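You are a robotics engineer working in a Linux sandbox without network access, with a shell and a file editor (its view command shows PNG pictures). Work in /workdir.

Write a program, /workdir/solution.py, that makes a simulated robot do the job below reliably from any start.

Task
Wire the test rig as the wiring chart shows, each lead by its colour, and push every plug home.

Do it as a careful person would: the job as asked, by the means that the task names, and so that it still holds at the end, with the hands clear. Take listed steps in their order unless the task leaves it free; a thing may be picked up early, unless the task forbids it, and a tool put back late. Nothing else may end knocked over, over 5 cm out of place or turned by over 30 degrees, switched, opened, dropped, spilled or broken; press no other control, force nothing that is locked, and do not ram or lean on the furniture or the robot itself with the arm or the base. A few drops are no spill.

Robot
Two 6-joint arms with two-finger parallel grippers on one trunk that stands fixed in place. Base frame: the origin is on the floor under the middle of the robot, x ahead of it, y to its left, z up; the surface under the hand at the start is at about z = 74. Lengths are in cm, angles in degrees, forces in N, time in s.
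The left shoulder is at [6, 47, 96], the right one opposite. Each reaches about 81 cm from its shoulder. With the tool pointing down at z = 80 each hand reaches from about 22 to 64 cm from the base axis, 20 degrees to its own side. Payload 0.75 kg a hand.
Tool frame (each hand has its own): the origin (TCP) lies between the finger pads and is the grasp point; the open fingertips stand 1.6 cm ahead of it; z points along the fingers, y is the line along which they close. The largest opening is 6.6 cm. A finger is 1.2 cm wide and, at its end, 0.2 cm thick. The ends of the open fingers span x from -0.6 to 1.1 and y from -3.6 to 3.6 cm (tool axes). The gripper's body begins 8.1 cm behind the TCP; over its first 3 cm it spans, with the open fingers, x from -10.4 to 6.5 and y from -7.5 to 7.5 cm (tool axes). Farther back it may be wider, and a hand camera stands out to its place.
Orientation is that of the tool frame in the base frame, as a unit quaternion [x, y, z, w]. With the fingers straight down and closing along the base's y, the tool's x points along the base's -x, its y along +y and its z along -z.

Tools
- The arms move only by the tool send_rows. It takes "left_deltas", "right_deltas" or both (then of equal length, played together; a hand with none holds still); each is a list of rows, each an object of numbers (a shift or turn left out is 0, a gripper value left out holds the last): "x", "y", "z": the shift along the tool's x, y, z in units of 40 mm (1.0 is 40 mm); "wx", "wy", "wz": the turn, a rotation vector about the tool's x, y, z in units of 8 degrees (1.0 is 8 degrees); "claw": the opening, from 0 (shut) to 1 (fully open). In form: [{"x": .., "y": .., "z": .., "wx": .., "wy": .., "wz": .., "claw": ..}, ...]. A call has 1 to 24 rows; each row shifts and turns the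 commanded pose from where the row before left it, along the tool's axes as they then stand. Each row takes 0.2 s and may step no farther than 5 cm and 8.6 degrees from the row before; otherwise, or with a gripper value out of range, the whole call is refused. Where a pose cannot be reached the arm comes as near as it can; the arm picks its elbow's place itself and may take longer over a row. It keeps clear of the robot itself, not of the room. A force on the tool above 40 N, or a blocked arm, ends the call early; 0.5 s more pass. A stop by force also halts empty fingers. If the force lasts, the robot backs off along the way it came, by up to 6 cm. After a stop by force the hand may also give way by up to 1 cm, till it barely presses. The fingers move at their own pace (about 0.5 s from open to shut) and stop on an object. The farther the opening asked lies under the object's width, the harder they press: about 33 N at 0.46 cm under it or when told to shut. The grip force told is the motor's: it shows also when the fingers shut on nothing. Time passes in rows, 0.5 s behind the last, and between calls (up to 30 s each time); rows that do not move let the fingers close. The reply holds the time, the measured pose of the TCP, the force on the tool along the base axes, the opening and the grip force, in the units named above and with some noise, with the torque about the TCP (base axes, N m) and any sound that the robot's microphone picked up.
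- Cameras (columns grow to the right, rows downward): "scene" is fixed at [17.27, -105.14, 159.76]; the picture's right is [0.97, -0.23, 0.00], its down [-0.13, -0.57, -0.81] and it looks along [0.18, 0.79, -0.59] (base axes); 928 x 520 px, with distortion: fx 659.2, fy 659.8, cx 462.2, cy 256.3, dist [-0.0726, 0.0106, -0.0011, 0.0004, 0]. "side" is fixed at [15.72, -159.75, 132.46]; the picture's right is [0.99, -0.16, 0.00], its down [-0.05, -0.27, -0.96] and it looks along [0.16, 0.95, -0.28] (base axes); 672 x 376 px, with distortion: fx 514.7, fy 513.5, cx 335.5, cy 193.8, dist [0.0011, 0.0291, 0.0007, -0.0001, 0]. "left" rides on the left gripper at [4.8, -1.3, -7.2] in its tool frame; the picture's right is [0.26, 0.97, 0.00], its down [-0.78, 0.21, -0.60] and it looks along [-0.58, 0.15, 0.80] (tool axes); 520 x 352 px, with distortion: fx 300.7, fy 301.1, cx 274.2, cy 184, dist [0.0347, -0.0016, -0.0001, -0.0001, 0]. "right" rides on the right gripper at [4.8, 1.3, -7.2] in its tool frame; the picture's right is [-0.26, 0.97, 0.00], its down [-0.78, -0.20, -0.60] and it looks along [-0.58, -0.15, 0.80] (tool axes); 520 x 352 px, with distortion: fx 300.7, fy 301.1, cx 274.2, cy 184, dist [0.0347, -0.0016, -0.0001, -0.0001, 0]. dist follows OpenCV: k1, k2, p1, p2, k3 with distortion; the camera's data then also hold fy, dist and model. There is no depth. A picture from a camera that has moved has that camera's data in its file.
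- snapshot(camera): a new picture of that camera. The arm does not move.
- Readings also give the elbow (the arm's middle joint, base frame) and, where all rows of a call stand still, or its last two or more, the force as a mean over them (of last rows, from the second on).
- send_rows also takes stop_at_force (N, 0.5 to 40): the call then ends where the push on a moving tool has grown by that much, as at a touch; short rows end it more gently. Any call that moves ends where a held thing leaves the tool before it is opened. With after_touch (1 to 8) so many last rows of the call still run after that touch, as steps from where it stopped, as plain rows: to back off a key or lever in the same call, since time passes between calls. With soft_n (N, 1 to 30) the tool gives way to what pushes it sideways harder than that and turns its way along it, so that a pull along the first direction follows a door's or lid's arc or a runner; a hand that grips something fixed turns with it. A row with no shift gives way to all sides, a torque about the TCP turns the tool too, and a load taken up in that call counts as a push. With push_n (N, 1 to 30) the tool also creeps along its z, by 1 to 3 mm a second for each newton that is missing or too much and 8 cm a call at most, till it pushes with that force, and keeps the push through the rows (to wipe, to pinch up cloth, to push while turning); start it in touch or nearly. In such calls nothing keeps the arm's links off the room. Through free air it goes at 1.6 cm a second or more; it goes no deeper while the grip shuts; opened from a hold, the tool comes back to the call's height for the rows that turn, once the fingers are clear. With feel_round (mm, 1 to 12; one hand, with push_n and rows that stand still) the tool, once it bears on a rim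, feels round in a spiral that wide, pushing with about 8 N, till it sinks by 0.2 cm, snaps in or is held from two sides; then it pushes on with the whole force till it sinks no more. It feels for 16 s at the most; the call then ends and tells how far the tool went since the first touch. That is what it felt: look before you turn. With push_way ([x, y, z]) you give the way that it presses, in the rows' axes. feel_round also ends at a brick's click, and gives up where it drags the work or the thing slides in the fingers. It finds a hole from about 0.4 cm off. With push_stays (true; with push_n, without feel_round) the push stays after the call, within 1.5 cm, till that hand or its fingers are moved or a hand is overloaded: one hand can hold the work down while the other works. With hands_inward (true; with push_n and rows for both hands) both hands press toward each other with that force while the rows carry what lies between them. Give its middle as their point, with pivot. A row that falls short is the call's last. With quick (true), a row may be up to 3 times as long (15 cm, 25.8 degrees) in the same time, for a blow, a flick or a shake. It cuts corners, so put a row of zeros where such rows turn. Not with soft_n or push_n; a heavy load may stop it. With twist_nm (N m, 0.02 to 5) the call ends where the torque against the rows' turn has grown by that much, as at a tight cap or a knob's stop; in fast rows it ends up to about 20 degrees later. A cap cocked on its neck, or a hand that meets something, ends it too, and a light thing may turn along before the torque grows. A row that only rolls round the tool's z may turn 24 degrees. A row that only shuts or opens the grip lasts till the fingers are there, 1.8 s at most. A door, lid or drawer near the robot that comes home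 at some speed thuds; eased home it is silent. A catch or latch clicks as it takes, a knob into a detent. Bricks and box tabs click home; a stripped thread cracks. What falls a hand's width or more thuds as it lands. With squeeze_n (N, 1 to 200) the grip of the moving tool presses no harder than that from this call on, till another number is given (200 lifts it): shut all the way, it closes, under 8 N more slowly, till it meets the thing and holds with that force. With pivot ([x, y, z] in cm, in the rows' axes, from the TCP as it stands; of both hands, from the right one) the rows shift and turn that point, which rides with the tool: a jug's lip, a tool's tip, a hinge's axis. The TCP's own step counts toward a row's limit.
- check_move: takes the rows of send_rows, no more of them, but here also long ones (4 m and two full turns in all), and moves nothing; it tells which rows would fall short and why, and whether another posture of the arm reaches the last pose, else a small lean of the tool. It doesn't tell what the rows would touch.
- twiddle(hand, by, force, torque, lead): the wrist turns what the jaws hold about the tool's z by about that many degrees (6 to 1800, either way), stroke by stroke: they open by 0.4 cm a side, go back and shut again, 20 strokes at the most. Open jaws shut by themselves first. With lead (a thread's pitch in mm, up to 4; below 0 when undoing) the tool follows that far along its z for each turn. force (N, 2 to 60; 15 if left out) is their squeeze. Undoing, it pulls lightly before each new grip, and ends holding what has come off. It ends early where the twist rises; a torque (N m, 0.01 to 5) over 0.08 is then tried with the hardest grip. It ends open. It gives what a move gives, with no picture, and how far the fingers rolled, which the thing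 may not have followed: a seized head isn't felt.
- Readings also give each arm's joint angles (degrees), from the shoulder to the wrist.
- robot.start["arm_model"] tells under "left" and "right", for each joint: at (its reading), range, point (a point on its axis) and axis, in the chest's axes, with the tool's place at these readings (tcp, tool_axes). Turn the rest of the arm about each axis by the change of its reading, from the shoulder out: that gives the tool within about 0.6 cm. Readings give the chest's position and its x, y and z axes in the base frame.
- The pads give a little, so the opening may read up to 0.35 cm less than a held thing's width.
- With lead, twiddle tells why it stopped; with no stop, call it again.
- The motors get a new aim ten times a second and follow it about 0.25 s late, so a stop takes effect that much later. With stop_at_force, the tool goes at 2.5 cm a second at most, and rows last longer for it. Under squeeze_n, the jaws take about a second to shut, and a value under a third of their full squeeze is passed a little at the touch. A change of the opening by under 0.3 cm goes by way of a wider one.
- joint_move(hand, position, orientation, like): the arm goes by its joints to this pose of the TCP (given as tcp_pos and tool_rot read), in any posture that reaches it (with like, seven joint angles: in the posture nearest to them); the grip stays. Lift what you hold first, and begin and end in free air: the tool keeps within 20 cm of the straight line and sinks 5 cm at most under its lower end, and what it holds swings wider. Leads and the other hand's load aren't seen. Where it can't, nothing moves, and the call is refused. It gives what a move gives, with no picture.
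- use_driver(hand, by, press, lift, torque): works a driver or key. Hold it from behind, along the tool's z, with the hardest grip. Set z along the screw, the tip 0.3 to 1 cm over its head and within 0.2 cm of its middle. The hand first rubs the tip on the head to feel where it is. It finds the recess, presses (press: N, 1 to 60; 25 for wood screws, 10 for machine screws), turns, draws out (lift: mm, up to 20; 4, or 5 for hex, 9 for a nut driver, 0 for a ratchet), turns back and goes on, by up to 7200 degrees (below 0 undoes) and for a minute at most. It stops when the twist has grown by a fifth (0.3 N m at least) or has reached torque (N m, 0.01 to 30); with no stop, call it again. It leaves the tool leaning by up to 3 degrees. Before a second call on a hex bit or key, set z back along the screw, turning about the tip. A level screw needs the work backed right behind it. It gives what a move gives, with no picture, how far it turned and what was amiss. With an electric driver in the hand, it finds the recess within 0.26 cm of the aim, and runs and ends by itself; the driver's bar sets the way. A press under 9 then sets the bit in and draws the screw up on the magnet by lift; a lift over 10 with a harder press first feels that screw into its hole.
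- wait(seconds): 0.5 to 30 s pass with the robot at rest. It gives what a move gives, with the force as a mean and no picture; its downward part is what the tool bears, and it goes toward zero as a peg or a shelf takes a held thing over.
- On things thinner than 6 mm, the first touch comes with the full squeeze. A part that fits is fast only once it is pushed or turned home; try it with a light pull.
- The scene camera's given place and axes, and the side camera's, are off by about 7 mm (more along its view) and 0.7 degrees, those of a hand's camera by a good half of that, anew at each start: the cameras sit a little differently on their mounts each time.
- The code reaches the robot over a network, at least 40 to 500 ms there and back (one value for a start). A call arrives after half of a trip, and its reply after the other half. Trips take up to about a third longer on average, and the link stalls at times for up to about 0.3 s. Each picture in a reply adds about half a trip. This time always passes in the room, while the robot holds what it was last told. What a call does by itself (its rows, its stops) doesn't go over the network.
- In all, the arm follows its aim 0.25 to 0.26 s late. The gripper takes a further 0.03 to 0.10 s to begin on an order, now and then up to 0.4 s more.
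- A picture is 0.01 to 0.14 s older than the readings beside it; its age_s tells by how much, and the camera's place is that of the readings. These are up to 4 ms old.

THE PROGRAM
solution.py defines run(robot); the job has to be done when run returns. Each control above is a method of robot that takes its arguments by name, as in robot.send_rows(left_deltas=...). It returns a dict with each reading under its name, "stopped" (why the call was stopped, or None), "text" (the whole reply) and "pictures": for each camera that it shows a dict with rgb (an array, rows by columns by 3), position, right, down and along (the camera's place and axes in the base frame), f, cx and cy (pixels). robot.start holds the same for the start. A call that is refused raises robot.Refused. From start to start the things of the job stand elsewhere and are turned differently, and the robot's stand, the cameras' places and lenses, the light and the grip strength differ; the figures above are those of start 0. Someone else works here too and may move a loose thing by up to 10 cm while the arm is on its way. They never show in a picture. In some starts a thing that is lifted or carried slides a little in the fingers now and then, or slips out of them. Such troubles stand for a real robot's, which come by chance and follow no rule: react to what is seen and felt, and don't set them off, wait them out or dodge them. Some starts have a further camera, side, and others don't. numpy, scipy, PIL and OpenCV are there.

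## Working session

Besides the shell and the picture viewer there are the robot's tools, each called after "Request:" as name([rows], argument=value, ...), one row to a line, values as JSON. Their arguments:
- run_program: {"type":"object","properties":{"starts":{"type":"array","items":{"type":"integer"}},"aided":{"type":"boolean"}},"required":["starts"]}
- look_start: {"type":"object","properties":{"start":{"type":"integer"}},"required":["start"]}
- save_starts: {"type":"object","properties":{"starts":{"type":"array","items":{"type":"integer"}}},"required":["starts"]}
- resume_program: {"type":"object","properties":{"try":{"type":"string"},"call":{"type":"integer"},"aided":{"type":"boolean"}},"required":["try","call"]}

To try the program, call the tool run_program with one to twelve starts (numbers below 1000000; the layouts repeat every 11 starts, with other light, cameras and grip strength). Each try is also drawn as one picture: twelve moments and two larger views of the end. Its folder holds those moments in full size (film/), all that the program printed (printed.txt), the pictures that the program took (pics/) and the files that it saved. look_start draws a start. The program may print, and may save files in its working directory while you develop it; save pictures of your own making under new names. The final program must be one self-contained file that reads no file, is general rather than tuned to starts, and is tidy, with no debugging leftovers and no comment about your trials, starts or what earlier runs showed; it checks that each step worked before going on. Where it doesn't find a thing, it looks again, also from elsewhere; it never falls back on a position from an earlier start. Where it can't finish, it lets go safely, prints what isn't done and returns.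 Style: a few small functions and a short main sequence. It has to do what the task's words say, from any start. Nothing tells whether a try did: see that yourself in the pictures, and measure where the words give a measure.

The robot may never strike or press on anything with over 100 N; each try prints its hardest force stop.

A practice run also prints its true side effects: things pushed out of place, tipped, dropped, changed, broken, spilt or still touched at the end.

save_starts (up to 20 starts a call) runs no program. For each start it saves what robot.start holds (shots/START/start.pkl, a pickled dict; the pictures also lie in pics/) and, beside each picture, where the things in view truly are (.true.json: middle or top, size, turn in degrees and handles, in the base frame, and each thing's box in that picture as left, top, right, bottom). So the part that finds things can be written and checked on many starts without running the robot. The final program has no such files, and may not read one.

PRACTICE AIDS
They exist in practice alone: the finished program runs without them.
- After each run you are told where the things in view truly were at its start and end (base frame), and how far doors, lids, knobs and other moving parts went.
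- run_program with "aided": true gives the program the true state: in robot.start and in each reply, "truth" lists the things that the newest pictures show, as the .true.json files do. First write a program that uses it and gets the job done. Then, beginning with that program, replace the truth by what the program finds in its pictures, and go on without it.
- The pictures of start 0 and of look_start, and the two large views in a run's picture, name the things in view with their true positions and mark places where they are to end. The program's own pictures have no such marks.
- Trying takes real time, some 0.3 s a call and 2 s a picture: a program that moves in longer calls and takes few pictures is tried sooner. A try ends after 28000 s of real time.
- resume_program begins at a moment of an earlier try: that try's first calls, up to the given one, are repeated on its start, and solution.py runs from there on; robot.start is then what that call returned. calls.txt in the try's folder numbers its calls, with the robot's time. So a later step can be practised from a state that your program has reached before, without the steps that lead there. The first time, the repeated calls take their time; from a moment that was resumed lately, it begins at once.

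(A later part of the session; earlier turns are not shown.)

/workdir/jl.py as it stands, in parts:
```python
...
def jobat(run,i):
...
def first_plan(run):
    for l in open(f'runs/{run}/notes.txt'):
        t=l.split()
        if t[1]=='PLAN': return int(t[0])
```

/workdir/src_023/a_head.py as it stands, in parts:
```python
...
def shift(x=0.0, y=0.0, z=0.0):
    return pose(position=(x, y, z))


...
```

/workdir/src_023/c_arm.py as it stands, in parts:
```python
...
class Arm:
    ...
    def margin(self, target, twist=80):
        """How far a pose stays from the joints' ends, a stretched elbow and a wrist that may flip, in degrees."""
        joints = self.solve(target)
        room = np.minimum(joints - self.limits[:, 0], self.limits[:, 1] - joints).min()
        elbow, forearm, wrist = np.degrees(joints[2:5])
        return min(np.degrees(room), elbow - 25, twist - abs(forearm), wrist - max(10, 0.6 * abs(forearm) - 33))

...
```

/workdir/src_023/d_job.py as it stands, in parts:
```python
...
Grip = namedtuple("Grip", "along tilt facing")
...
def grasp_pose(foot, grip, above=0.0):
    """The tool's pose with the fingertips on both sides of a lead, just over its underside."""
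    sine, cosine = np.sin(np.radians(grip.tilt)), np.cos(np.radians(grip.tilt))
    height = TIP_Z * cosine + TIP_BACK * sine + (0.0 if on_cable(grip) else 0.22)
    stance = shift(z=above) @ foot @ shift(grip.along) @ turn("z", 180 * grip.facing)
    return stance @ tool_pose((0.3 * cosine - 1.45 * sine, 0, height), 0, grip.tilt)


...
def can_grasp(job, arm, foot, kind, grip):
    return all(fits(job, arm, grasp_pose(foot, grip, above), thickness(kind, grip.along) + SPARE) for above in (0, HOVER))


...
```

```bash
cd /workdir && cat src/c_arm.py && cat jl.py && cat mk.sh && cat devrec.py && cat ed1.py
```

```text
# ---------------------------------------------------------------- the arms

JOINTS = [0, 1, 3, 4, 5, 6]
# How far a joint's command leads it when it moves, and how far each N cm of load bends it.
FRICTION_PLAY = np.radians([0.17, 0.8, 0.5, 0.1, 0.15, 0.1])
SOFTNESS = np.radians(0.01) / np.array([1.4, 5.0, 4.0, 1.5, 3.0, 1.0])
# What a hand has to learn: its joints' offsets, its camera's mount and where the rig stands.
CALIBRATION_SPREAD = np.r_[np.radians([1.2, 0.8, 0.6, 4.0, 1.8, 2.5]), np.radians([0.35] * 3), [0.35] * 3,
                           np.radians([0.15, 0.15, 2.0]), 4.0, 4.0, 0.25]
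VIEW_SLACK = spread(0.08, 0.03)
FULL_OPENING, TRAVEL_HEIGHT = 6.6, 9.0


class Mishap(Exception):
    """A step didn't work out."""


class Arm:
    """One arm, moved in the rig's frame and corrected by what its camera sees."""

    def __init__(self, robot, side):
        self.robot, self.side = robot, side
        self.sign = 1 if side == "left" else -1
        model = robot.start["arm_model"][side]
        chest = pose(np.array(robot.start["chest axes"]).T, robot.start["chest position"])
        self.pivots = carry(chest, model["point"])[JOINTS]
        self.axes = unit(np.array(model["axis"])[JOINTS]) @ chest[:3, :3].T
        self.rest = np.radians(model["at"])[JOINTS]
        self.limits = np.radians(model["range"])[JOINTS]
        self.rest_pose = chest @ pose(Rotation.from_matrix(np.array(model["tool_axes"]).T).as_matrix(), model["tcp"])
        self.read(robot.start)
        self.lead, self.strain, self.told, self.sounds = np.zeros(6), np.zeros(6), None, Counter()
        camera = View(robot.start["pictures"][side], self.joints, self.opening).reported
        self.mount = np.linalg.solve(self.reported, camera)
        self.forget()

    def forget(self):
        self.calibration = np.zeros(18)
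        self.covariance = np.diag(CALIBRATION_SPREAD ** 2)
        self.rig_guess = shift(54, 4, TABLE_Z)

    def read(self, reply):
        side = self.side
        self.reply = reply
        self.reported = pose(Rotation.from_quat(reply[side + "_tool_rot"]).as_matrix(), reply[side + "_tcp_pos"])
        self.joints = np.radians(reply[side + "_joint angles"])[JOINTS]
        self.opening = reply[side + "_gripper_width"]
        self.force = np.array(reply[side + "_force"])

    # Kinematics

    def chain(self, joints):
        """The tool's pose in the base frame, and how each joint turns and shifts it along its own axes."""
        frame, pivots, axes = np.eye(4), [], []
        for pivot, axis, angle in zip(self.pivots, self.axes, joints - self.rest):
            pivots.append(carry(frame, pivot))
            axes.append(frame[:3, :3] @ axis)
            rotation = cv2.Rodrigues(axis * angle)[0]
            frame = frame @ pose(rotation, pivot - rotation @ pivot)
        tool, axes = frame @ self.rest_pose, np.array(axes)
        return tool, np.c_[axes @ tool[:3, :3], np.cross(axes, tool[:3, 3] - pivots) @ tool[:3, :3]].T

    def correction(self, joints, calibration):
        """Takes a pose as reported at these joint readings to the true one in the rig's frame."""
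        rig = self.rig_guess @ nudge(calibration[12:])
        return np.linalg.solve(rig, self.chain(joints + calibration[:6])[0]) @ np.linalg.inv(self.chain(joints)[0])

    @property
    def tool(self):
        return self.correction(self.joints, self.calibration) @ self.reported

    @property
    def flipped(self):
        return self.joints[4] < 0 or abs(self.joints[3]) > np.radians(125)

    @property
    def shoulder(self):
        return carry(np.linalg.inv(self.rig_guess @ nudge(self.calibration[12:])), self.pivots[1])

    def tool_in_camera(self, calibration=None):
        calibration = self.calibration if calibration is None else calibration
        return np.linalg.inv(self.mount @ nudge(calibration[6:12]))

    def camera(self, view, calibration):
        return self.correction(view.joints, calibration) @ view.reported @ nudge(calibration[6:12])

    def solve(self, target):
        """The joint readings for a true tool pose, elbow up; one that is too far off is drawn nearer."""
        goal = self.rig_guess @ nudge(self.calibration[12:]) @ target
        wrist = carry(goal, np.linalg.solve(self.rest_pose, np.r_[self.pivots[4], 1])[:3])
        shoulder, elbow, rest_wrist = self.pivots[[1, 2, 4]]
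        upper, fore = np.linalg.norm(elbow - shoulder), np.linalg.norm(rest_wrist - elbow)

        def posture(point):
            dx, dy, dz = point - shoulder
            length = np.sqrt(dx * dx + dy * dy + dz * dz)
            lift = np.arccos(np.clip((upper ** 2 + length ** 2 - fore ** 2) / (2 * upper * length), -1, 1))
            bend = np.arccos(np.clip((upper ** 2 + fore ** 2 - length ** 2) / (2 * upper * fore), -1, 1))
            return np.array([-self.sign * np.arctan2(dy, dx), -np.arcsin(dz / length) - lift, bend * -1])

        excess = unit(wrist - shoulder) * max(np.linalg.norm(wrist - shoulder) - (upper + fore - 0.8), 0)
        goal, wrist = shift(*-excess) @ goal, wrist - excess
        joints = np.r_[self.rest[:3] + posture(wrist) - posture(rest_wrist), 0, 0, 0]
        straight = self.chain(joints)[0][:3, :3]
        roll, pitch = self.chain(joints)[1][:3, 3], self.chain(joints)[1][:3, 4]
        frame = np.c_[pitch, np.cross(roll, pitch), roll]
        angles = Rotation.from_matrix(frame.T @ straight.T @ goal[:3, :3] @ frame).as_euler("ZXZ")
        joints[3:] = angles * (1, 1, np.sign(self.chain(joints)[1][:3, 5] @ roll))
        for _ in range(3):
            tool, slope = self.chain(joints)
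            joints += np.linalg.solve(slope.T @ slope + 1e-4 * np.eye(6), slope.T @ step_between(tool, goal))
        return joints - self.calibration[:6]

    def margin(self, target, twist=80):
        """How far a pose stays from the joints' ends, a stretched elbow and a wrist that may flip, in degrees."""
        joints = self.solve(target)
        room = np.minimum(joints - self.limits[:, 0], self.limits[:, 1] - joints).min()
        elbow, forearm, wrist = np.degrees(joints[2:5])
        return min(np.degrees(room), elbow - 25, twist - abs(forearm), wrist - max(10, 0.6 * abs(forearm) - 33))

    # Motion

    def send(self, rows):
        for first in range(0, len(rows), 24):
            try:
                self.read(self.robot.send_rows(**{self.side + "_deltas": rows[first:first + 24]}))
            except self.robot.Refused as refusal:
                raise Mishap(refusal) from refusal
            self.sounds.update(sound for sound in ("snap", "pop") if sound in self.reply["text"].partition("heard")[2])
            if self.reply["stopped"]:
                self.lead, self.strain = np.zeros(6), np.zeros(6)
                raise Mishap(self.reply["stopped"])

    def move(self, *targets, pace=3.0, claw=None, push=0.0):
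        """Goes straight through true tool poses, taking up each joint's friction as it reverses.

        On the last leg the joints are wound up so as to push squarely towards the rig, by so many N.
        A tool that is pushing goes on from where it was told to be.
        """
        start, joints = self.told if self.strain.any() else (self.tool, self.solve(self.tool))
        aims, strain = [joints + self.lead + self.strain], self.strain
        for target in targets:
            line = straight_line(start, target, pace)
            for count, point in enumerate(line, 1):
                change = self.solve(point) - joints
                change[(change * self.lead <= 0) & (abs(change) < np.radians(0.12))] = 0
                lead = np.where(change != 0, np.sign(change) * FRICTION_PLAY, self.lead)
                if len(aims) == 1 and abs(lead - self.lead).max() > np.radians(0.3):
                    aims.append(joints + lead + strain)
                joints, self.lead = joints + change, lead
                if target is targets[-1]:
                    load = self.chain(joints + self.calibration[:6])[1][3:].T @ (push * target[0, :3])
                    self.strain = strain * (1 - count / len(line)) + SOFTNESS * load * count / len(line)
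                aims.append(joints + lead + self.strain)
            start = target
        self.told = start, joints
        commands = [self.chain(aim)[0] for aim in aims]
        rows = [row for pair in zip(commands, commands[1:]) for row in rows_for(step_between(*pair))]
        if claw is not None:
            rows[0]["claw"] = claw / FULL_OPENING
        self.send(rows)

    def travel(self, target, height=TRAVEL_HEIGHT, **options):
        """Goes to a pose by way of free air, above the plugs and back from the rig."""
        ends = self.tool, target
        raised = [shift(min(-6.5 - end[0, 3], 0), 0, max(height - end[2, 3], 0)) @ end for end in ends]
        self.move(*(raised if distance(*ends) > 4 else []), target, pace=4, **options)

    def grip(self, opening):
        self.send([{"claw": float(np.clip(opening / FULL_OPENING, 0, 1))}])

    def unwind(self, target):
        """Swings a wrist that has flipped over back to its usual posture, at a pose in free air."""
        joints = self.solve(target)
        goal = self.chain(joints)[0]
        try:
            self.read(self.robot.joint_move(hand=self.side, position=goal[:3, 3].tolist(),
                                            orientation=Rotation.from_matrix(goal[:3, :3]).as_quat().tolist(),
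                                            like=np.insert(np.degrees(joints), 2, 0).tolist()))
        except self.robot.Refused as refusal:
            raise Mishap(refusal) from refusal

    # Looking

    def picture(self):
        view = View(self.robot.snapshot(camera=self.side)["pictures"][self.side], self.joints, self.opening)
        view.pose = self.camera(view, self.calibration)
        return view

    def learn(self, predict, measured, information):
        """Updates the calibration from a measured pose that predict() derives from it."""
        start = estimate = self.calibration
        for _ in range(3):
            slope = derivative(lambda trial: step_between(measured, predict(trial)), estimate)
            error = step_between(measured, predict(estimate)) + slope @ (start - estimate)
            doubt = slope @ self.covariance @ slope.T + np.linalg.inv(information + 1e-4 * np.eye(6))
            gain = self.covariance @ slope.T @ np.linalg.inv(doubt)
            estimate = start - gain @ error
        self.calibration, self.covariance = estimate, self.covariance - gain @ slope @ self.covariance

    def learn_mount(self, views):
        """Finds how the camera sits from the outline of the open fingers."""
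        view = View(views[0].picture, views[0].joints, views[0].opening)
        backdrop = np.percentile([other.rgb.mean(2) for other in views], 75, axis=0)
        image = (100 * np.log(backdrop + 60)).astype(np.float32)
        outline = finger_outline(view.opening)
        fit = fit_outline(view, image, self.tool_in_camera(), lambda _: outline, spread(0.35, 0.5),
                          (30, 24, 16, 10, 6, 3, 3))
        if fit.share > 0.6:
            self.learn(self.tool_in_camera, fit.pose, fit.information)
        return fit.share > 0.6

    def register(self, view):
        """Matches the rig's sockets in a view, learns from it and places the view; tells whether it did."""
        def predict(calibration):
            return np.linalg.inv(self.camera(view, calibration))

        guess = predict(self.calibration)
        view.pose = np.linalg.inv(guess)
        slope = derivative(lambda trial: step_between(guess, predict(trial)), self.calibration)
        lever = derivative(lambda step: step_between(guess, nudge(step) @ guess), np.zeros(6))
        slack = lever @ VIEW_SLACK @ lever.T
        covariance = slope @ self.covariance @ slope.T + slack
        seen = RIG.points[view.sees(view.project(RIG.points))]
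        if len(seen) < 30:
            return False
        wander = derivative(lambda step: view.pixels(guess @ nudge(step), seen), np.zeros(6))
        doubt = np.sqrt(np.median(np.einsum("nij,jk,nik->n", wander, covariance, wander)))
        for widening, least_points, least_share in ((1, 30, 0.5), (8, 60, 0.75)):
            allowed = widening ** 2 * covariance
            starts = [guess] if widening * doubt < 3 else rig_guesses(view, guess, allowed, int(min(3 * widening * doubt, 200)))
            fits = [fit_outline(view, view.rgb, start, lambda _: RIG, allowed, (7, 4, 3, 2)) for start in starts]
            fit = max(fits, key=lambda each: each.agreeing)
            note("reg", widening, round(doubt, 1), fit.agreeing, round(fit.share, 2), np.round(view.pose[:3, 3] - np.linalg.inv(fit.pose)[:3, 3], 2), quiet=fit.share > 0.6 and widening == 1)
            if fit.agreeing >= least_points and fit.share >= least_share:
                self.learn(predict, fit.pose, np.linalg.inv(np.linalg.inv(fit.information + 1e-4 * np.eye(6)) + slack))
                view.pose = self.camera(view, self.calibration)
                return True
            if doubt > 3:
                break
        return False

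    def past_fingers(self, view):
        return view.without(self.tool_in_camera(), finger_solids(view.opening))


def rows_for(step):
    """Rows of send_rows for one step of the commanded pose."""
    count = int(max(np.linalg.norm(step[3:]) / 4.6, np.degrees(np.linalg.norm(step[:3])) / 8.2)) + 1
    part = step / count
    values = np.r_[np.degrees(part[:3]) / 8, part[3:] / 4]
    return [dict(zip(("wx", "wy", "wz", "x", "y", "z"), map(float, values))) for _ in range(count)]

from vl import *
exec(open('src/d_job.py').read())
import time,functools
@functools.lru_cache(60)
def gv(run,i): return getview(run,i)
@functools.lru_cache(4)
def startof(run):
    st=rload(run,False)[0][2]
    for p in st['pictures'].values(): p['rgb']=cv2.imread(p['file'])[...,::-1].copy()
    return st
def paint(job):
    for v in job.views[::-1]:
        s=shows_well(v,CELLS); job.table[:,s]=colours_in(v,CELLS[s])
def jobat(run,i):
    V=views(run); i=max(k for k in V if k<=i); d=V[i]
    r=Fake(); r.start=startof(run); job=Job(r); by={s.name:s for s in SOCKETS}
    job.wiring={by[n]:c for n,c in d['wiring'].items()}; job.done={by[n] for n in d['done']}; job.setbacks=Counter(d['setbacks'])
    job.views=[gv(run,k) for k in d['views']]; paint(job); job.plugs=[Plug(c,k,p,q,gv(run,j)) for c,k,p,q,j in d['plugs']]
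    for a,s in zip(job.arms,d['arms']): a.__dict__.update(s)
    job.parked={a for a in job.arms if a.side in d['parked']}; job.index=i
    return job

def mosaic(job,s=6,xr=(2,-32),yr=(52,-48)):
    ys,xs=np.meshgrid(np.arange(yr[0],yr[1],-1/s),np.arange(xr[0],xr[1],-1/s)); P=np.dstack([xs,ys,0.4+0*xs])
    im=np.zeros(P.shape,np.uint8); want=np.ones(xs.shape,bool)
    for v in job.views:
        m=want&shows_well(v,P); im[m]=sample(v.picture['rgb'],v.project(P[m]))[:,::-1]; want&=~m
    for v in job.views:
        m=want&v.sees(v.project(P)); im[m]=0.5*sample(v.picture['rgb'],v.project(P[m]))[:,::-1]; want&=~m
    px=lambda p:(int((yr[0]-p[1])*s),int((xr[0]-p[0])*s))
    for k in SOCKETS: cv2.circle(im,px((0.8,k.y)),5,BGR[job.wiring[k]],-1 if k in job.done else 1)
    return im,px
BGR=dict(red=(0,0,255),orange=(0,140,255),yellow=(0,255,255),green=(0,200,0),blue=(255,80,0),purple=(255,0,160),white=(255,255,255))
def first_plan(run):
    for l in open(f'runs/{run}/notes.txt'):
        t=l.split()
        if t[1]=='PLAN': return int(t[0])
#!/bin/bash
cd /workdir; python build.py src/d_job.py devnote.py devrec.py && python -m py_compile solution.py && python -m pyflakes solution.py 2>/dev/null | head

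# ---- dev recorder
import pickle as _pickle, traceback as _tb
np.set_printoptions(precision=2, suppress=True, linewidth=200)
def _strip(r):
    r = dict(r)
    if r.get("pictures"):
        r["pictures"] = {k: {a: b for a, b in p.items() if a != "rgb"} for k, p in r["pictures"].items()}
    return r
class _Rec:
    def __init__(s, robot):
        s._r = robot; s.start = robot.start; s.Refused = robot.Refused; s.log = [("start", {}, _strip(robot.start))]
    def __getattr__(s, name):
        f = getattr(s._r, name)
        def call(**kw):
            try: r = f(**kw)
            except s.Refused as e:
                s.log.append((name, kw, {"refused": str(e)})); raise
            s.log.append((name, kw, _strip(r))); return r
        return call
_run = run
import builtins as _b
def run(robot):
    global REC
    REC = rec = _Rec(robot)
    try: _run(rec)
    except Exception: print(_tb.format_exc())
    finally: _pickle.dump(rec.log, open("log.pkl", "wb")); _pickle.dump(_VIEWS, open("views.pkl", "wb"))
_VIEWS, _LOOKS = {}, []
def _state(job):
    return dict(done=[s.name for s in job.done],wiring={s.name:c for s,c in job.wiring.items()},setbacks={getattr(k,"name",k):v for k,v in job.setbacks.items()},views=_LOOKS[::-1][:30],
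        plugs=[(p.colour,p.kind,p.pose,p.quality,p.view.picture['index']) for p in job.plugs],parked=[a.side for a in job.parked],
        arms=[dict(calibration=a.calibration,joints=a.joints,reported=a.reported,covariance=a.covariance,opening=a.opening) for a in job.arms])
_glance0, _look0 = Job.glance, Job.look
def _glance(job,arm,*a,**k):
    pic,view=_glance0(job,arm,*a,**k); i=pic.picture['index']=len(REC.log)-1
    _VIEWS[i]=dict(pose=pic.pose,joints=pic.joints,opening=pic.opening,side=arm.side,tic=arm.tool_in_camera(),cal=arm.calibration,file=pic.picture.get('file'),lens={k:v for k,v in pic.picture.items() if k!='rgb'},kind='glance',**_state(job))
    return pic,view
def _look(job,arm,*a,**k):
    v=_look0(job,arm,*a,**k); i=len(REC.log)-1; _LOOKS.append(i); _VIEWS[i].update(_state(job),kind='look'); return v
Job.glance, Job.look = _glance, _look
import re
def sub(f,a,b):
    t=open(f).read(); assert t.count(a)==1,(f,a,t.count(a)); open(f,'w').write(t.replace(a,b))
```

```bash
cd /workdir && cat t9.py t24.py sm.py od.py; ls; ls runs 2>/dev/null | tail -5
```

```text
from jl import *
import sys
ims=[]
for s in map(int,sys.argv[2:]):
    run=f'{sys.argv[1]}_start{s}'; job=jobat(run,first_plan(run)+1)
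    im,px=mosaic(job,8,(2,-30),(56,-54))
    cv2.putText(im,f'{s}/{s%11}',(5,40),0,1,(0,0,0),2); ims.append(im)
mont(ims,'v/a.png',2,1)
from jl import *
import sys
ims=[]
for s in map(int,sys.argv[2:]):
    run=f'{sys.argv[1]}_start{s}'; job=jobat(run,first_plan(run)+1)
    im,px=mosaic(job,8,(2,-30),(52,-48)); im=(im*0.6+80).astype(np.uint8)
    for p in job.plugs:
        for l,f,c in trace_cable(job,p):
            cv2.circle(im,px(f[:2,3]),4 if c else 1,BGR[c] if c else (0,0,0),-1)
    cv2.putText(im,f'{s%11}',(5,40),0,1,(0,0,0),2); ims.append(im)
mont(ims,'v/a.png',2,1)
"""python sm.py cols scale y0,y1 START:i,j,... : table mosaics at these calls"""
from jl import *
import sys,glob
cols=int(sys.argv[1]); sc=float(sys.argv[2]); y0,y1=map(float,sys.argv[3].split(',')); ims=[]
for a in sys.argv[4:]:
    run,ii=a.split(':'); run=run if '_' in run else sorted(glob.glob(f'runs/*_start{run}'))[-1][5:]
    dos={int(l.split()[0]):l for l in open(f'runs/{run}/notes.txt') if l.split()[1:2]==['DO']}
    for i in map(int,ii.split(',')):
        job=jobat(run,i); im,px=mosaic(job,int(sc),yr=(y1,y0))
        t=f'{run.split("start")[1]}:{i}'
        if i in dos:
            import re
            m=re.search(r'DO \w+ \((\S+) (\d+) (\w+)\) (\w+) (\w+) (\S+) (\w+) \[\s*(\S+)\s+(\S+)',dos[i]); t+=f' {m[7][:2]} {float(m[1]):.0f}'+('C' if 'CLEAR' in dos[i] else '')
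            cv2.circle(im,px((float(m[8]),float(m[9]))),int(2.5*sc),(0,255,255),1)
        cv2.putText(im,t,(3,im.shape[0]-6),0,0.55,(0,255,255),2); ims.append(im)
mont(ims,'v/a.png',cols,1)
"""python od.py RUNPREFIX starts... : one line a start: sequence of actions"""
import sys,re,os,glob
for run in sorted(glob.glob(f'runs/{sys.argv[1]}_start*'),key=lambda r:int(r.split('start')[1])):
    s=run.split('start')[1]
    if sys.argv[2:] and s not in sys.argv[2:]: continue
    out=[];t=0
    for l in open(run+'/notes.txt'):
        w=l.split()
        if len(w)<2: continue
        if w[1]=='PLAN': t=w[-2]
        if w[1]=='DO':
            m=re.search(r'along=(?:np.float64\()?([-\d.]+)\)?, tilt=(\d+)',l) or re.search(r'\(([-\d.]+) (\d+)',l); al=float(m.group(1))
            col=re.search(r'(red|orange|yellow|green|blue|purple|white) \[\s*([-\d.]+)\s+([-\d.]+)',l)
            out.append(f' {w[0]}:{col.group(1)[:2]}({float(col.group(2)):.0f},{float(col.group(3)):.0f})'+(f'c{-al:.0f}' if al<-1.4 else '')+('C' if 'CLEAR' in l else ''))
        elif w[1] in('IN','MISS','lay','ROLL','MISHAP','POP','GONE','PRESS','doubt'):
            out.append({'IN':'+','MISS':'m','lay':'L','ROLL':'R','MISHAP':'!','POP':' POP','GONE':' GONE','PRESS':' PRESS','doubt':' ?'}[w[1]])
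    print(s,f'[{t}s]',''.join(out)[:int(os.environ.get('W',620))])
__pycache__
ba.pkl
ba.py
base.py
build.py
cal1.pkl
cal1.py
cal2.py
cal3.py
cal4.pkl
cal4.py
cams7.pkl
devnote.py
devrec.py
devrec_add.py
dv.py
e1.py
e2.py
e3.py
e4.py
ed1.py
fing.py
fing2.py
fr.py
jl.py
ll.py
mc.py
mk.sh
mm.py
mont.py
mx.py
nt.sh
od.py
p1.py
pics
pl1.py
plugs.pkl
replay.out
replay.py
rigfit.py
rl.py
runs
sc.py
sg.py
shots
sm.py
sol_020.py
solution.py
sq.py
src
src_015
src_018
src_020
src_022
src_023
start0
t1.py
t10.py
t11.py
t12.py
t13.py
t14.py
t15.py
t16.py
t17.py
t18.py
t19.py
t2.py
t20.py
t21.py
t22.py
t23.py
t24.py
t25.py
t26.py
t3.py
t3b.py
t4.py
t5.py
t6.py
t7.py
t8.py
t9.py
t_ch.py
t_chart.py
t_cmd.py
t_crop.py
t_dims.py
t_k2.py
t_kp.py
t_plug.py
t_q.py
t_reg.py
t_side.py
top.py
v
vl.py
white.pkl
x1.py
x2.py
x20.py
x3.py
x4.py
x5.py
x6.py
x7.py
x8.py
xc.py
023_start39
023_start40
023_start41
023_start42
023_start43
```

```bash
cd /workdir && python t9.py 023 33 34 35 36 37 38 && cp v/a.png v/b.png && python t9.py 023 39 40 41 42 43 && W=900 python od.py 023
```

```text
33 [1165s]  49:re(-7,41)CL 65:re(-7,35)CL 82:or(-8,16)+ 105:or(-10,11)+ 131:gr(-7,-43)CL 147:gr(-7,-37)CL 163:ye(-5,-21)+ 189:ye(-3,-17)+ 214:pu(-6,-1)CL 228:wh(-9,-7)+ 257:wh(-10,-12)m+ 293:pu(-13,-4)+ 320:pu(-3,4)c9L 335:pu(-5,-7)mm+ 376:bl(-18,24)+ 401:bl(-15,17)m+ 432:re(-6,50)+ 457:gr(-7,-46)+ ? ? ? 493:re(-7,45)c9L POP GONE GONE 529:or(-8,32)+ 552:re(-10,43)+ 577:re(-8,28)c5L 592:re(-15,25)+ 617:gr(-7,-40)c13L! POP GONE 653:ye(-3,-28)+ 676:gr(-8,-38)c9L 693:gr(-7,-27)c4L 708:gr(-15,-30)LR 723:gr(-16,-29)+
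34 [752s]  49:re(-10,34)CL 63:re(-16,26)CL 77:re(-10,41)CL 93:or(-5,18)+ 116:or(-6,12)+ 142:gr(-8,-44)CL 158:gr(-8,-37)CL 172:ye(-10,-27)+ 197:ye(-13,-22)+ 221:pu(-9,-1)CL 237:wh(-8,-9)+ 265:wh(-11,-14)+ 293:pu(-7,2)+ 317:pu(-11,5)+ 342:re(-6,33)+ 368:re(-19,24)+ 394:bl(-14,20)L POP GONE 429:re(-11,11)+ 454:bl(-21,24)+ 480:bl(-13,18)+ 506:gr(-6,-46)+ 531:gr(-7,-41)+
35 [782s]  49:bl(-3,26)CL 67:re(-5,44)CL 83:re(-6,38)CL 99:or(-12,18)+ 122:or(-11,12)+ 145:wh(-5,-7)L 161:wh(-7,-9)+ 188:wh(-5,-12)+ 212:ye(-7,-25)CL 226:gr(-13,-33)+ 251:gr(-14,-40)+ 275:ye(-5,-29)+ 301:ye(-10,-20)+ ? 329:pu(-3,6)CL 345:bl(-6,24)+ 369:bl(-2,33)+ ? ? 402:pu(-3,-1)c14L 419:pu(-12,-6)+ 444:pu(-14,4)L 460:pu(-6,-3)+ 486:re(-8,47)+ 509:re(-6,42)+ PRESS PRESS
36 [1032s]  49:or(-4,5)CL 68:gr(-4,-32)CL 85:or(-6,11)CL 99:bl(-10,20)+ 123:bl(-8,26)+ 146:re(-5,33)+ 169:re(-8,38)+ 194:or(-6,-5)+ ? 223:wh(-3,-8)m+ 257:wh(-3,-13)+ 282:gr(-6,-24)+ 306:gr(-7,-37)+ 336:ye(-13,-18)c7L 352:ye(-16,-27)m+ 384:ye(-14,-16)m! 425:pu(-12,-4)+ 450:pu(-10,2)c3L 465:pu(-12,-4)+ 490:ye(-2,-29)! 504:ye(-2,-29)m+ 536:or(-3,6)c11L GONE POP GONE 575:wh(-6,20)+ 600:wh(-3,1)c3L 615:wh(-10,-0)+ ? ? ? ? ? 650:or(-9,11)c10L POP GONE 693:bl(-18,36)+ 716:or(-11,26)L 730:or(-15,33)+
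37 [815s]  49:or(-15,10)CL 63:bl(-7,21)+ 87:or(-15,5)CL 102:bl(-10,26)+ 126:re(-10,38)+ 149:re(-12,30)L 165:re(-8,9)+ 189:gr(-2,-44)CL 203:gr(-3,-38)CL 220:ye(-7,-22)+ 245:ye(-5,-20)m+ 280:wh(-11,-16)CL 297:pu(-4,-3)+ 322:pu(-5,-9)+ 347:or(-19,2)+ ? 374:or(-6,13)+ 398:wh(-13,-10)c9L! 419:wh(-19,-8)+ POP GONE 457:wh(-11,-17)CL 471:pu(-5,-8)+ 495:wh(-8,-12)+ 520:gr(-6,-46)+ 543:gr(-7,-40)c7L 558:gr(-12,-24)+
38 [1457s]  50:gr(-9,-43)CL 66:gr(-7,-37)CL 80:ye(-12,-24)+ 105:ye(-8,-18)+ 128:wh(-8,-7)CL 143:pu(-4,-2)+ 169:pu(-3,4)+ 196:or(-11,9)L 213:or(-6,42)+ 236:or(-13,7)+ 260:bl(-4,11)m+ 291:bl(-4,17)+ 318:wh(-9,-13)mmmm+ 375:wh(-6,-9)c12L 391:wh(-5,5)c6L 406:wh(-7,12)+ 432:gr(-8,-46)m+ 464:gr(-6,-40)LR 479:gr(-13,-42)c10L POP GONE 513:gr(-13,-28)LR 527:gr(-13,-19)LR 541:gr(-15,-17)LR ? 557:ye(-3,-24)c7L 572:ye(-5,-23)+ 597:gr(-14,-20)LR 611:gr(-14,-19)LR 625:gr(-17,-16)LR 639:gr(-14,-20)LR ? 659:re(-10,38)c14L! 680:re(-14,42)+ 703:re(-13,41)+ 727:gr(-15,-16)LR 743:gr(-16,-16)c3L 758:gr(-18,-17)LR 772:gr(-16,-18)LR 786:gr(-15,-16)LR 800:gr(-18,-15)LR 814:gr(-14,-17)c13L 830:gr(-11,-22)LR 844:gr(-15,-20)LR 858:gr(-15,-16)LR 872:gr(-18,-16)LR 886:gr(-14,-20)LR 902:gr(-15,-17)c12L 917:gr(-11,-22)+ PRESS
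39 [1582s]  49:bl(-7,20)CL 66:gr(-4,-31)CL 81:ye(-14,-25)+ 108:ye(-12,-18)+ 133:or(-13,13)L 150:pu(-5,-2)CL 164:pu(-5,-2)CL 178:pu(-5,-2)L 194:re(-11,38)+ 217:re(-9,40)+ 240:bl(-8,26)CL 254:or(-11,18)+ 278:or(-11,11)+ 302:wh(-8,-10)+ 329:wh(-11,-13)+ 355:pu(-7,-6)L 369:pu(-10,-8)L 384:pu(-12,-12)+ 410:pu(-2,2)c9L 426:pu(-5,-4)m+ 457:bl(-9,23)+ 480:bl(-6,13)L 496:bl(-10,6)+ 525:gr(-4,-25)+ ? ? ? ? ? ? ? ? ? ? ? ? ? ? ? ? ?
40 [1564s]  50:gr(-2,-43)CL 64:gr(-3,-37)CL 79:ye(-9,-25)+ 105:ye(-6,-20)+ 129:pu(-3,-2)CL 143:pu(-3,4)CL 162:wh(-12,-8)CL 180:bl(-3,23)+ 205:bl(-4,29)+ 228:or(-12,16)CL 242:or(-9,11)CL 258:re(-4,36)+ 284:pu(-8,-10)mmL 320:pu(-5,-14)+ 345:pu(-2,-5)+ 369:or(-10,16)+ 392:re(-5,33)L 406:re(-10,36)+ 431:or(-11,9)+ 457:wh(-11,-19)L 472:wh(-9,-9)m+ 508:wh(-6,-23)L GONE POP 538:pu(-2,-15)+ 564:wh(-7,-19)L 582:wh(-12,-7)LR 596:wh(-13,-6)LR 610:wh(-14,-8)LR 624:wh(-13,-6)LR 638:wh(-15,-8)LR 653:wh(-13,-6)LR POP GONE 691:gr(-6,-41)+ 716:gr(-7,-40)+ ? ? ? 752:wh(-17,-7)LR 767:wh(-12,5)c5L 782:wh(-11,6)L POP GONE 815:bl(-9,-0)+ 844:wh(-16,5)! 859:wh(-16,5)c6L 882:wh(-9,5)+ PRESS
41 [1398s]  49:bl(-4,28)CL 63:re(-10,43)CL 79:or(-4,18)m+ 109:or(-5,12)+ 132:pu(-4,-1)CL 146:wh(-6,-8)+ 174:wh(-9,-13)+ 202:ye(-6,-23)CL 216:gr(-11,-36)+ 240:gr(-10,-40)+ 264:ye(-4,-29)m+ 297:ye(-6,-19)+ 324:pu(-6,5)+ 349:bl(-6,24)+ 374:bl(-8,39)+ 399:pu(-5,-1)L POP GONE 435:wh(-14,-8)LR 449:pu(-4,1)CL 463:wh(-17,-6)LR 480:pu(-11,-7)LR 494:pu(-15,-11)+ 525:re(-13,37)+ 553:re(-12,41)+ 580:wh(-16,-15)LR 624:wh(-20,-10)LR 638:wh(-15,-13)LR 653:wh(-21,-9)LR 667:wh(-16,-12)LR 681:wh(-21,-9)LR 821:wh(-15,-12)LR 837:wh(-20,-10)LR 852:wh(-16,-12)L 923:wh(-19,-11)LR 937:wh(-19,-10)LR
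42 [847s]  49:or(-10,8)CL 63:re(-8,33)+ 87:re(-11,38)m+ 123:bl(-8,26)CL 137:or(-6,13)+ 161:or(-10,5)+ 184:pu(-4,-3)CL 201:pu(-4,-2)L 216:wh(-14,-6)CL 232:gr(-12,-37)CL 246:gr(-15,-31)CL 262:ye(-6,-28)+ 289:ye(-3,-23)+ 315:pu(-7,-3)+ 340:pu(-3,3)L 355:pu(-6,2)+ 381:bl(-11,25)+ 405:bl(-8,20)+ 431:wh(-16,-5)c3L 448:wh(-19,-1)+ 476:wh(-12,-11)mm+ 517:gr(-14,-40)+ 541:gr(-12,-42)+
43 [1580s]  50:gr(-7,-39)CL 66:gr(-6,-33)CL 82:ye(-15,-25)+ 108:ye(-15,-19)L 124:ye(-14,-26)m+ 156:pu(-8,-1)CL 171:pu(-14,-8)+ 195:pu(-4,6)L 209:pu(-5,5)L 223:pu(-5,2)L 237:pu(-6,-1)L 252:pu(-5,4)+ 279:re(-5,41)CL 295:bl(-10,18)+ 319:re(-6,35)+ 344:re(-7,41)+ 368:wh(-8,-9)L 382:wh(-5,-22)CL 398:gr(-7,-46)+ 423:gr(-6,-40)+ 453:wh(-14,-8)+ POP GONE 493:wh(-15,-19)! 507:pu(-7,-8)+ 531:wh(-16,-21)L 546:wh(-18,-14)L 565:wh(-18,-17)L 582:wh(-18,-11)LR 602:wh(-18,-13)c3L 617:wh(-10,-14)c5L 633:wh(-15,-12)LR POP GONE 666:gr(-3,-22)c3L ? ? ? ? 697:gr(-8,-23)c5L ? ? 720:gr(-12,-23)c3L 740:wh(-15,-13)+ 770:bl(-1,15)c10L 784:bl(-3,13)c9L 805:or(-1,10)c7! 818:bl(-8,11)L POP GONE 856:bl(-19,7)c7L
```

View /workdir/v/b.png

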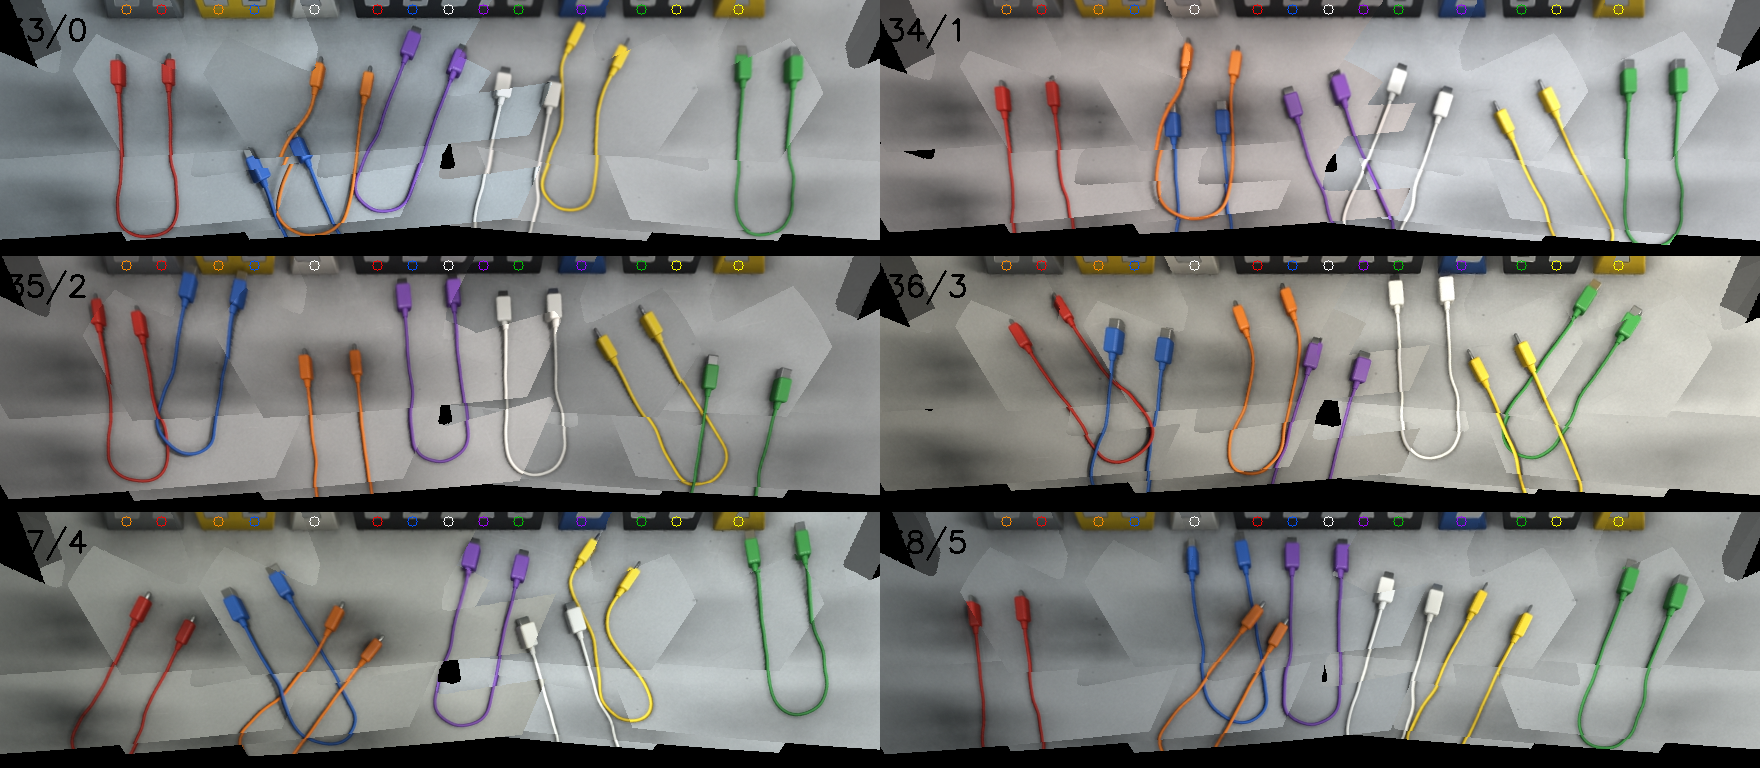

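View /workdir/v/a.png

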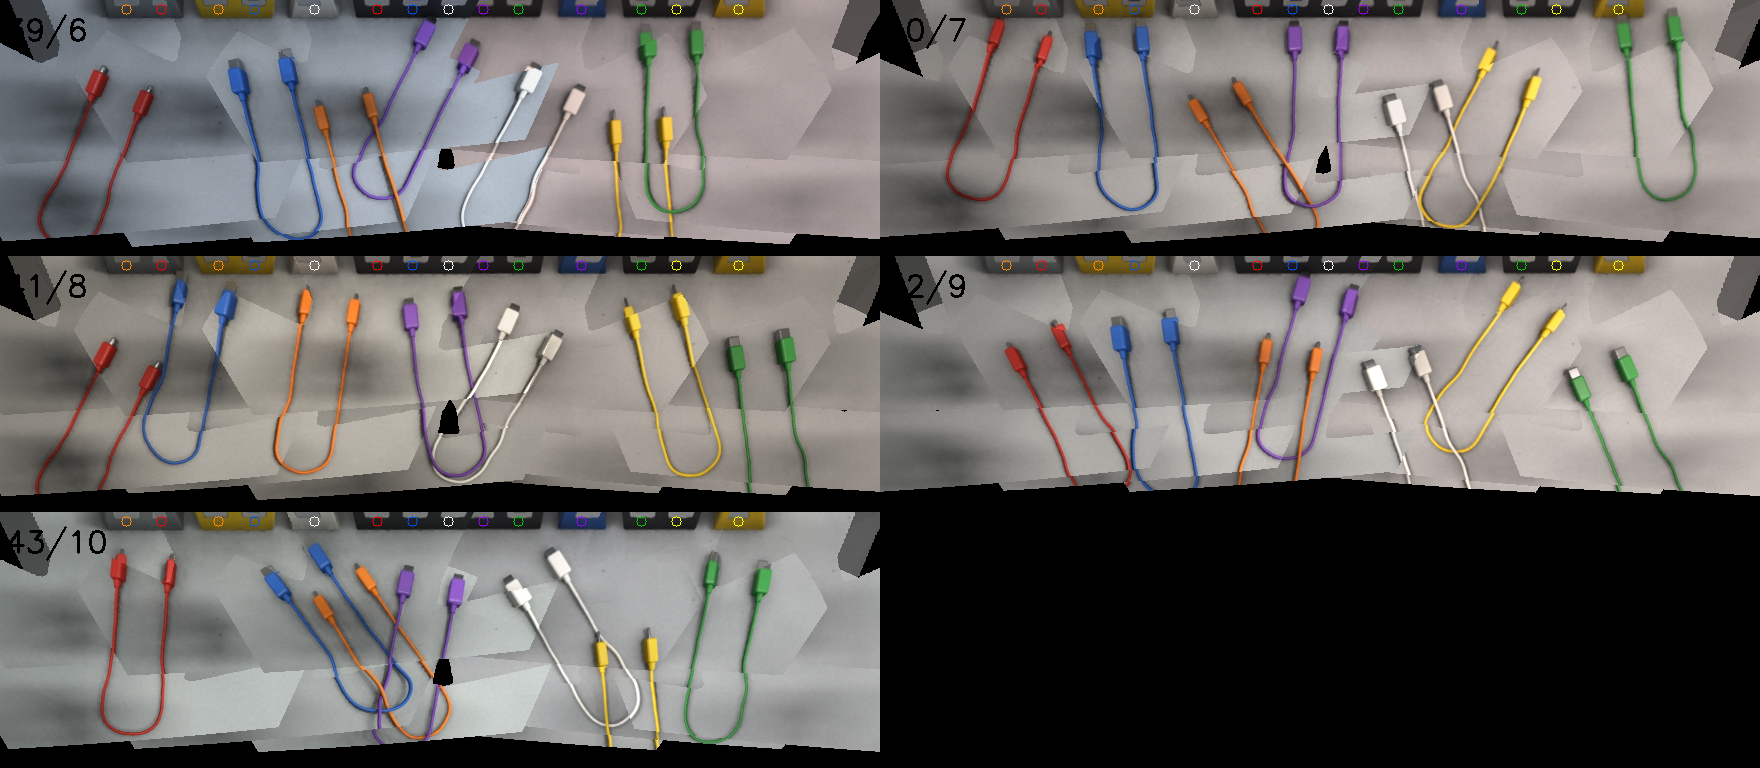

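```bash
cd /workdir && cat > t27.py <<'E'
from jl import *
for s in (33,36,40):
    run=f'023_start{s}'; job=jobat(run,first_plan(run)+1)
    for arm in job.arms:
        print(s,arm.side,np.round(arm.shoulder,1))
        for x in (-5,-8,-12,-16):
            for tilt in (16,26,35):
                ok=[y for y in range(-60,60,2) if can_grasp(job,arm,shift(x,y),'usb',Grip(-0.4,tilt,False))]
                print('  x',x,'tilt',tilt,ok[0],ok[-1],len(ok)==(ok[-1]-ok[0])//2+1,end=';')
            print()
        for z in (14,24):
            print('  z',z,[(y,min([x for x in range(-34,0,2) if arm.margin(grasp_pose(shift(x,y*arm.sign),Grip(-0.4,16,False),z))>3],default=None)) for y in range(-20,56,8)])
E
python t27.py; sed -n 1,60p src/b2_plugs.py
```

```text
33 left [-48.3  45.2  22.4]
  x -5 tilt 16 0 58 True;  x -5 tilt 26 -2 28 True;  x -5 tilt 35 -4 22 True;
  x -8 tilt 16 -2 58 True;  x -8 tilt 26 -4 26 True;  x -8 tilt 35 -4 20 True;
  x -12 tilt 16 -4 58 False;  x -12 tilt 26 -6 26 True;  x -12 tilt 35 -6 18 True;
  x -16 tilt 16 -6 30 True;  x -16 tilt 26 -8 26 True;  x -16 tilt 35 -8 16 True;
  z 14 [(-20, -34), (-12, -34), (-4, -34), (4, -34), (12, -34), (20, -34), (28, -34), (36, -34), (44, -34), (52, -34)]
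  z 24 [(-20, -34), (-12, -34), (-4, -34), (4, -34), (12, -34), (20, -34), (28, -34), (36, -34), (44, -34), (52, -34)]
33 right [-49.5 -48.6  22. ]
  x -5 tilt 16 -60 -4 True;  x -5 tilt 26 -36 -2 True;  x -5 tilt 35 -26 -2 True;
  x -8 tilt 16 -60 -2 True;  x -8 tilt 26 -34 0 True;  x -8 tilt 35 -22 0 True;
  x -12 tilt 16 -60 0 True;  x -12 tilt 26 -32 2 True;  x -12 tilt 35 -20 2 True;
  x -16 tilt 16 -60 2 False;  x -16 tilt 26 -30 4 True;  x -16 tilt 35 -20 4 True;
  z 14 [(-20, -34), (-12, -34), (-4, -34), (4, -34), (12, -34), (20, -34), (28, -34), (36, -34), (44, -34), (52, -34)]
  z 24 [(-20, -34), (-12, -34), (-4, -34), (4, -34), (12, -34), (20, -34), (28, -34), (36, -34), (44, -34), (52, -34)]
36 left [-43.9  40.4  22. ]
  x -5 tilt 16 -8 58 False;  x -5 tilt 26 -10 58 False;  x -5 tilt 35 -10 12 True;
  x -8 tilt 16 -10 58 False;  x -8 tilt 26 -12 58 False;  x -8 tilt 35 -12 12 True;
  x -12 tilt 16 -12 58 False;  x -12 tilt 26 -12 20 True;  x -12 tilt 35 -14 10 True;
  x -16 tilt 16 -14 58 False;  x -16 tilt 26 -14 18 True;  x -16 tilt 35 -14 10 True;
  z 14 [(-20, -34), (-12, -34), (-4, -34), (4, -34), (12, -34), (20, -34), (28, -34), (36, -34), (44, -34), (52, -34)]
  z 24 [(-20, -34), (-12, -34), (-4, -34), (4, -34), (12, -34), (20, -34), (28, -34), (36, -34), (44, -34), (52, -34)]
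36 right [-43.9 -53.6  22.3]
  x -5 tilt 16 -60 -6 True;  x -5 tilt 26 -36 -4 True;  x -5 tilt 35 -26 -2 True;
  x -8 tilt 16 -44 -4 True;  x -8 tilt 26 -34 -2 True;  x -8 tilt 35 -24 -2 True;
  x -12 tilt 16 -38 -2 True;  x -12 tilt 26 -32 0 True;  x -12 tilt 35 -24 0 True;
  x -16 tilt 16 -36 0 True;  x -16 tilt 26 -30 2 True;  x -16 tilt 35 -22 2 True;
  z 14 [(-20, -34), (-12, -34), (-4, -34), (4, -34), (12, -34), (20, -34), (28, -34), (36, -34), (44, -34), (52, -34)]
  z 24 [(-20, -34), (-12, -34), (-4, -34), (4, -34), (12, -34), (20, -34), (28, -34), (36, -34), (44, -34), (52, -34)]
40 left [-44.9  40.6  21.8]
  x -5 tilt 16 -6 58 True;  x -5 tilt 26 -8 58 False;  x -5 tilt 35 -10 12 True;
  x -8 tilt 16 -8 58 True;  x -8 tilt 26 -10 58 False;  x -8 tilt 35 -12 10 True;
  x -12 tilt 16 -10 58 False;  x -12 tilt 26 -12 58 False;  x -12 tilt 35 -12 10 True;
  x -16 tilt 16 -12 58 False;  x -16 tilt 26 -14 18 True;  x -16 tilt 35 -14 8 True;
  z 14 [(-20, -34), (-12, -34), (-4, -34), (4, -34), (12, -34), (20, -34), (28, -34), (36, -34), (44, -34), (52, -34)]
  z 24 [(-20, -34), (-12, -34), (-4, -34), (4, -34), (12, -34), (20, -34), (28, -34), (36, -34), (44, -34), (52, -34)]
40 right [-44.5 -53.4  22.1]
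  x -5 tilt 16 -60 -6 True;  x -5 tilt 26 -38 -4 True;  x -5 tilt 35 -28 -2 True;
  x -8 tilt 16 -60 -4 False;  x -8 tilt 26 -36 -2 True;  x -8 tilt 35 -26 -2 True;
  x -12 tilt 16 -42 -2 True;  x -12 tilt 26 -34 0 True;  x -12 tilt 35 -24 0 True;
  x -16 tilt 16 -38 0 True;  x -16 tilt 26 -32 2 True;  x -16 tilt 35 -24 2 True;
  z 14 [(-20, -34), (-12, -34), (-4, -34), (4, -34), (12, -34), (20, -34), (28, -34), (36, -34), (44, -34), (52, -34)]
  z 24 [(-20, -34), (-12, -34), (-4, -34), (4, -34), (12, -34), (20, -34), (28, -34), (36, -34), (44, -34), (52, -34)]

# ---------------------------------------------------------------- colours

def table_points(view):
    """Where each pixel's ray meets the table, roughly; rays that miss it give far points."""
    rows, columns = np.indices(view.clear.shape)
    lens = view.picture
    rays = np.dstack([(columns - lens["cx"]) / lens["f"], (rows - lens["cy"]) / lens["f"], np.ones(rows.shape)])
    rays = rays @ view.pose[:3, :3].T
    return view.pose[:3, 3] - rays * view.pose[2, 3] / np.minimum(rays[..., 2:], -1e-3)


def hue_maps(balanced):
    """How much each pixel of a white-balanced image looks like each hue (0 to 1), and how vivid it is."""
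    hue = cv2.cvtColor(balanced.astype(np.float32), cv2.COLOR_RGB2HSV)[..., 0]
    vivid = np.ptp(balanced, axis=2) / (balanced.max(2) + 0.15)
    maps = {}
    for colour, centre in HUES.items():
        off = abs((hue - centre + 180) % 360 - 180)
        width = 13 if centre < 90 else 26
        maps[colour] = np.clip(vivid / 0.5, 0, 1) * np.clip((width - off) / 5 + 0.5, 0, 1)
    return maps, vivid


def stands_out(grey, width, ratio):
    """Where something narrower than so many pixels is brighter than both its sides by this ratio (0 to 1)."""
    ground = cv2.morphologyEx(grey, cv2.MORPH_OPEN, np.ones((int(width) | 1,) * 2, np.uint8))
    return np.clip((grey / (ground + 1) - ratio) / 0.12, 0, 1)


def colour_maps(view):
    """For each lead's colour, how much each pixel looks like it (0 to 1)."""
    floor = table_points(view)
    rgb, grey = view.rgb, view.rgb.mean(2)
    plain = (floor[..., 0] < -0.5) & (floor[..., 0] > -32) & (view.clear > 0)
    plain &= (np.ptp(rgb, axis=2) < 0.3 * grey) & (grey > 60)
    table = np.median(rgb[plain], axis=0) if plain.sum() > 500 else np.full(3, 150.0)
    maps, vivid = hue_maps(rgb / table)
    small = cv2.resize(np.where(plain, grey, table.mean()).astype(np.uint8), None, fx=0.25, fy=0.25)
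    around = cv2.resize(cv2.medianBlur(small, 25), grey.shape[::-1]).astype(np.float32)
    bright = np.clip((grey - around) / np.minimum(0.3 * around, 0.8 * (256 - around)), 0, 1)
    maps["white"] = bright * np.clip((0.25 - vivid) / 0.08, 0, 1)
    crisp = np.maximum(stands_out(grey, 300 / view.pose[2, 3], 1.06), stands_out(grey, 700 / view.pose[2, 3], 1.22))
    maps["surely white"] = np.minimum(maps["white"], crisp)
    return {colour: values.astype(np.float32) for colour, values in maps.items()}


# ---------------------------------------------------------------- the chart

CHART_PITCH, CHART_RIM, CHART_GAP, CHART_BLOCK, CHART_SCALE = 2.23, 0.5, 0.2, 6.55, 4


def chart_pattern():
    """A picture of the chart's row of devices, and the column of each socket's plug symbol in it."""
    card, strips, columns = (215, 210, 200), [], []
    for *_, colour, kinds in DEVICES:
        strips.append(np.tile(card, (round(100 * CHART_GAP), 1)))
        left = sum(map(len, strips)) / 100 + CHART_RIM
        columns += [left + CHART_PITCH * (i + 0.5) for i in range(len(kinds))]
        strips.append(np.tile(colour, (round(100 * (CHART_PITCH * len(kinds) + 2 * CHART_RIM)), 1)))
```

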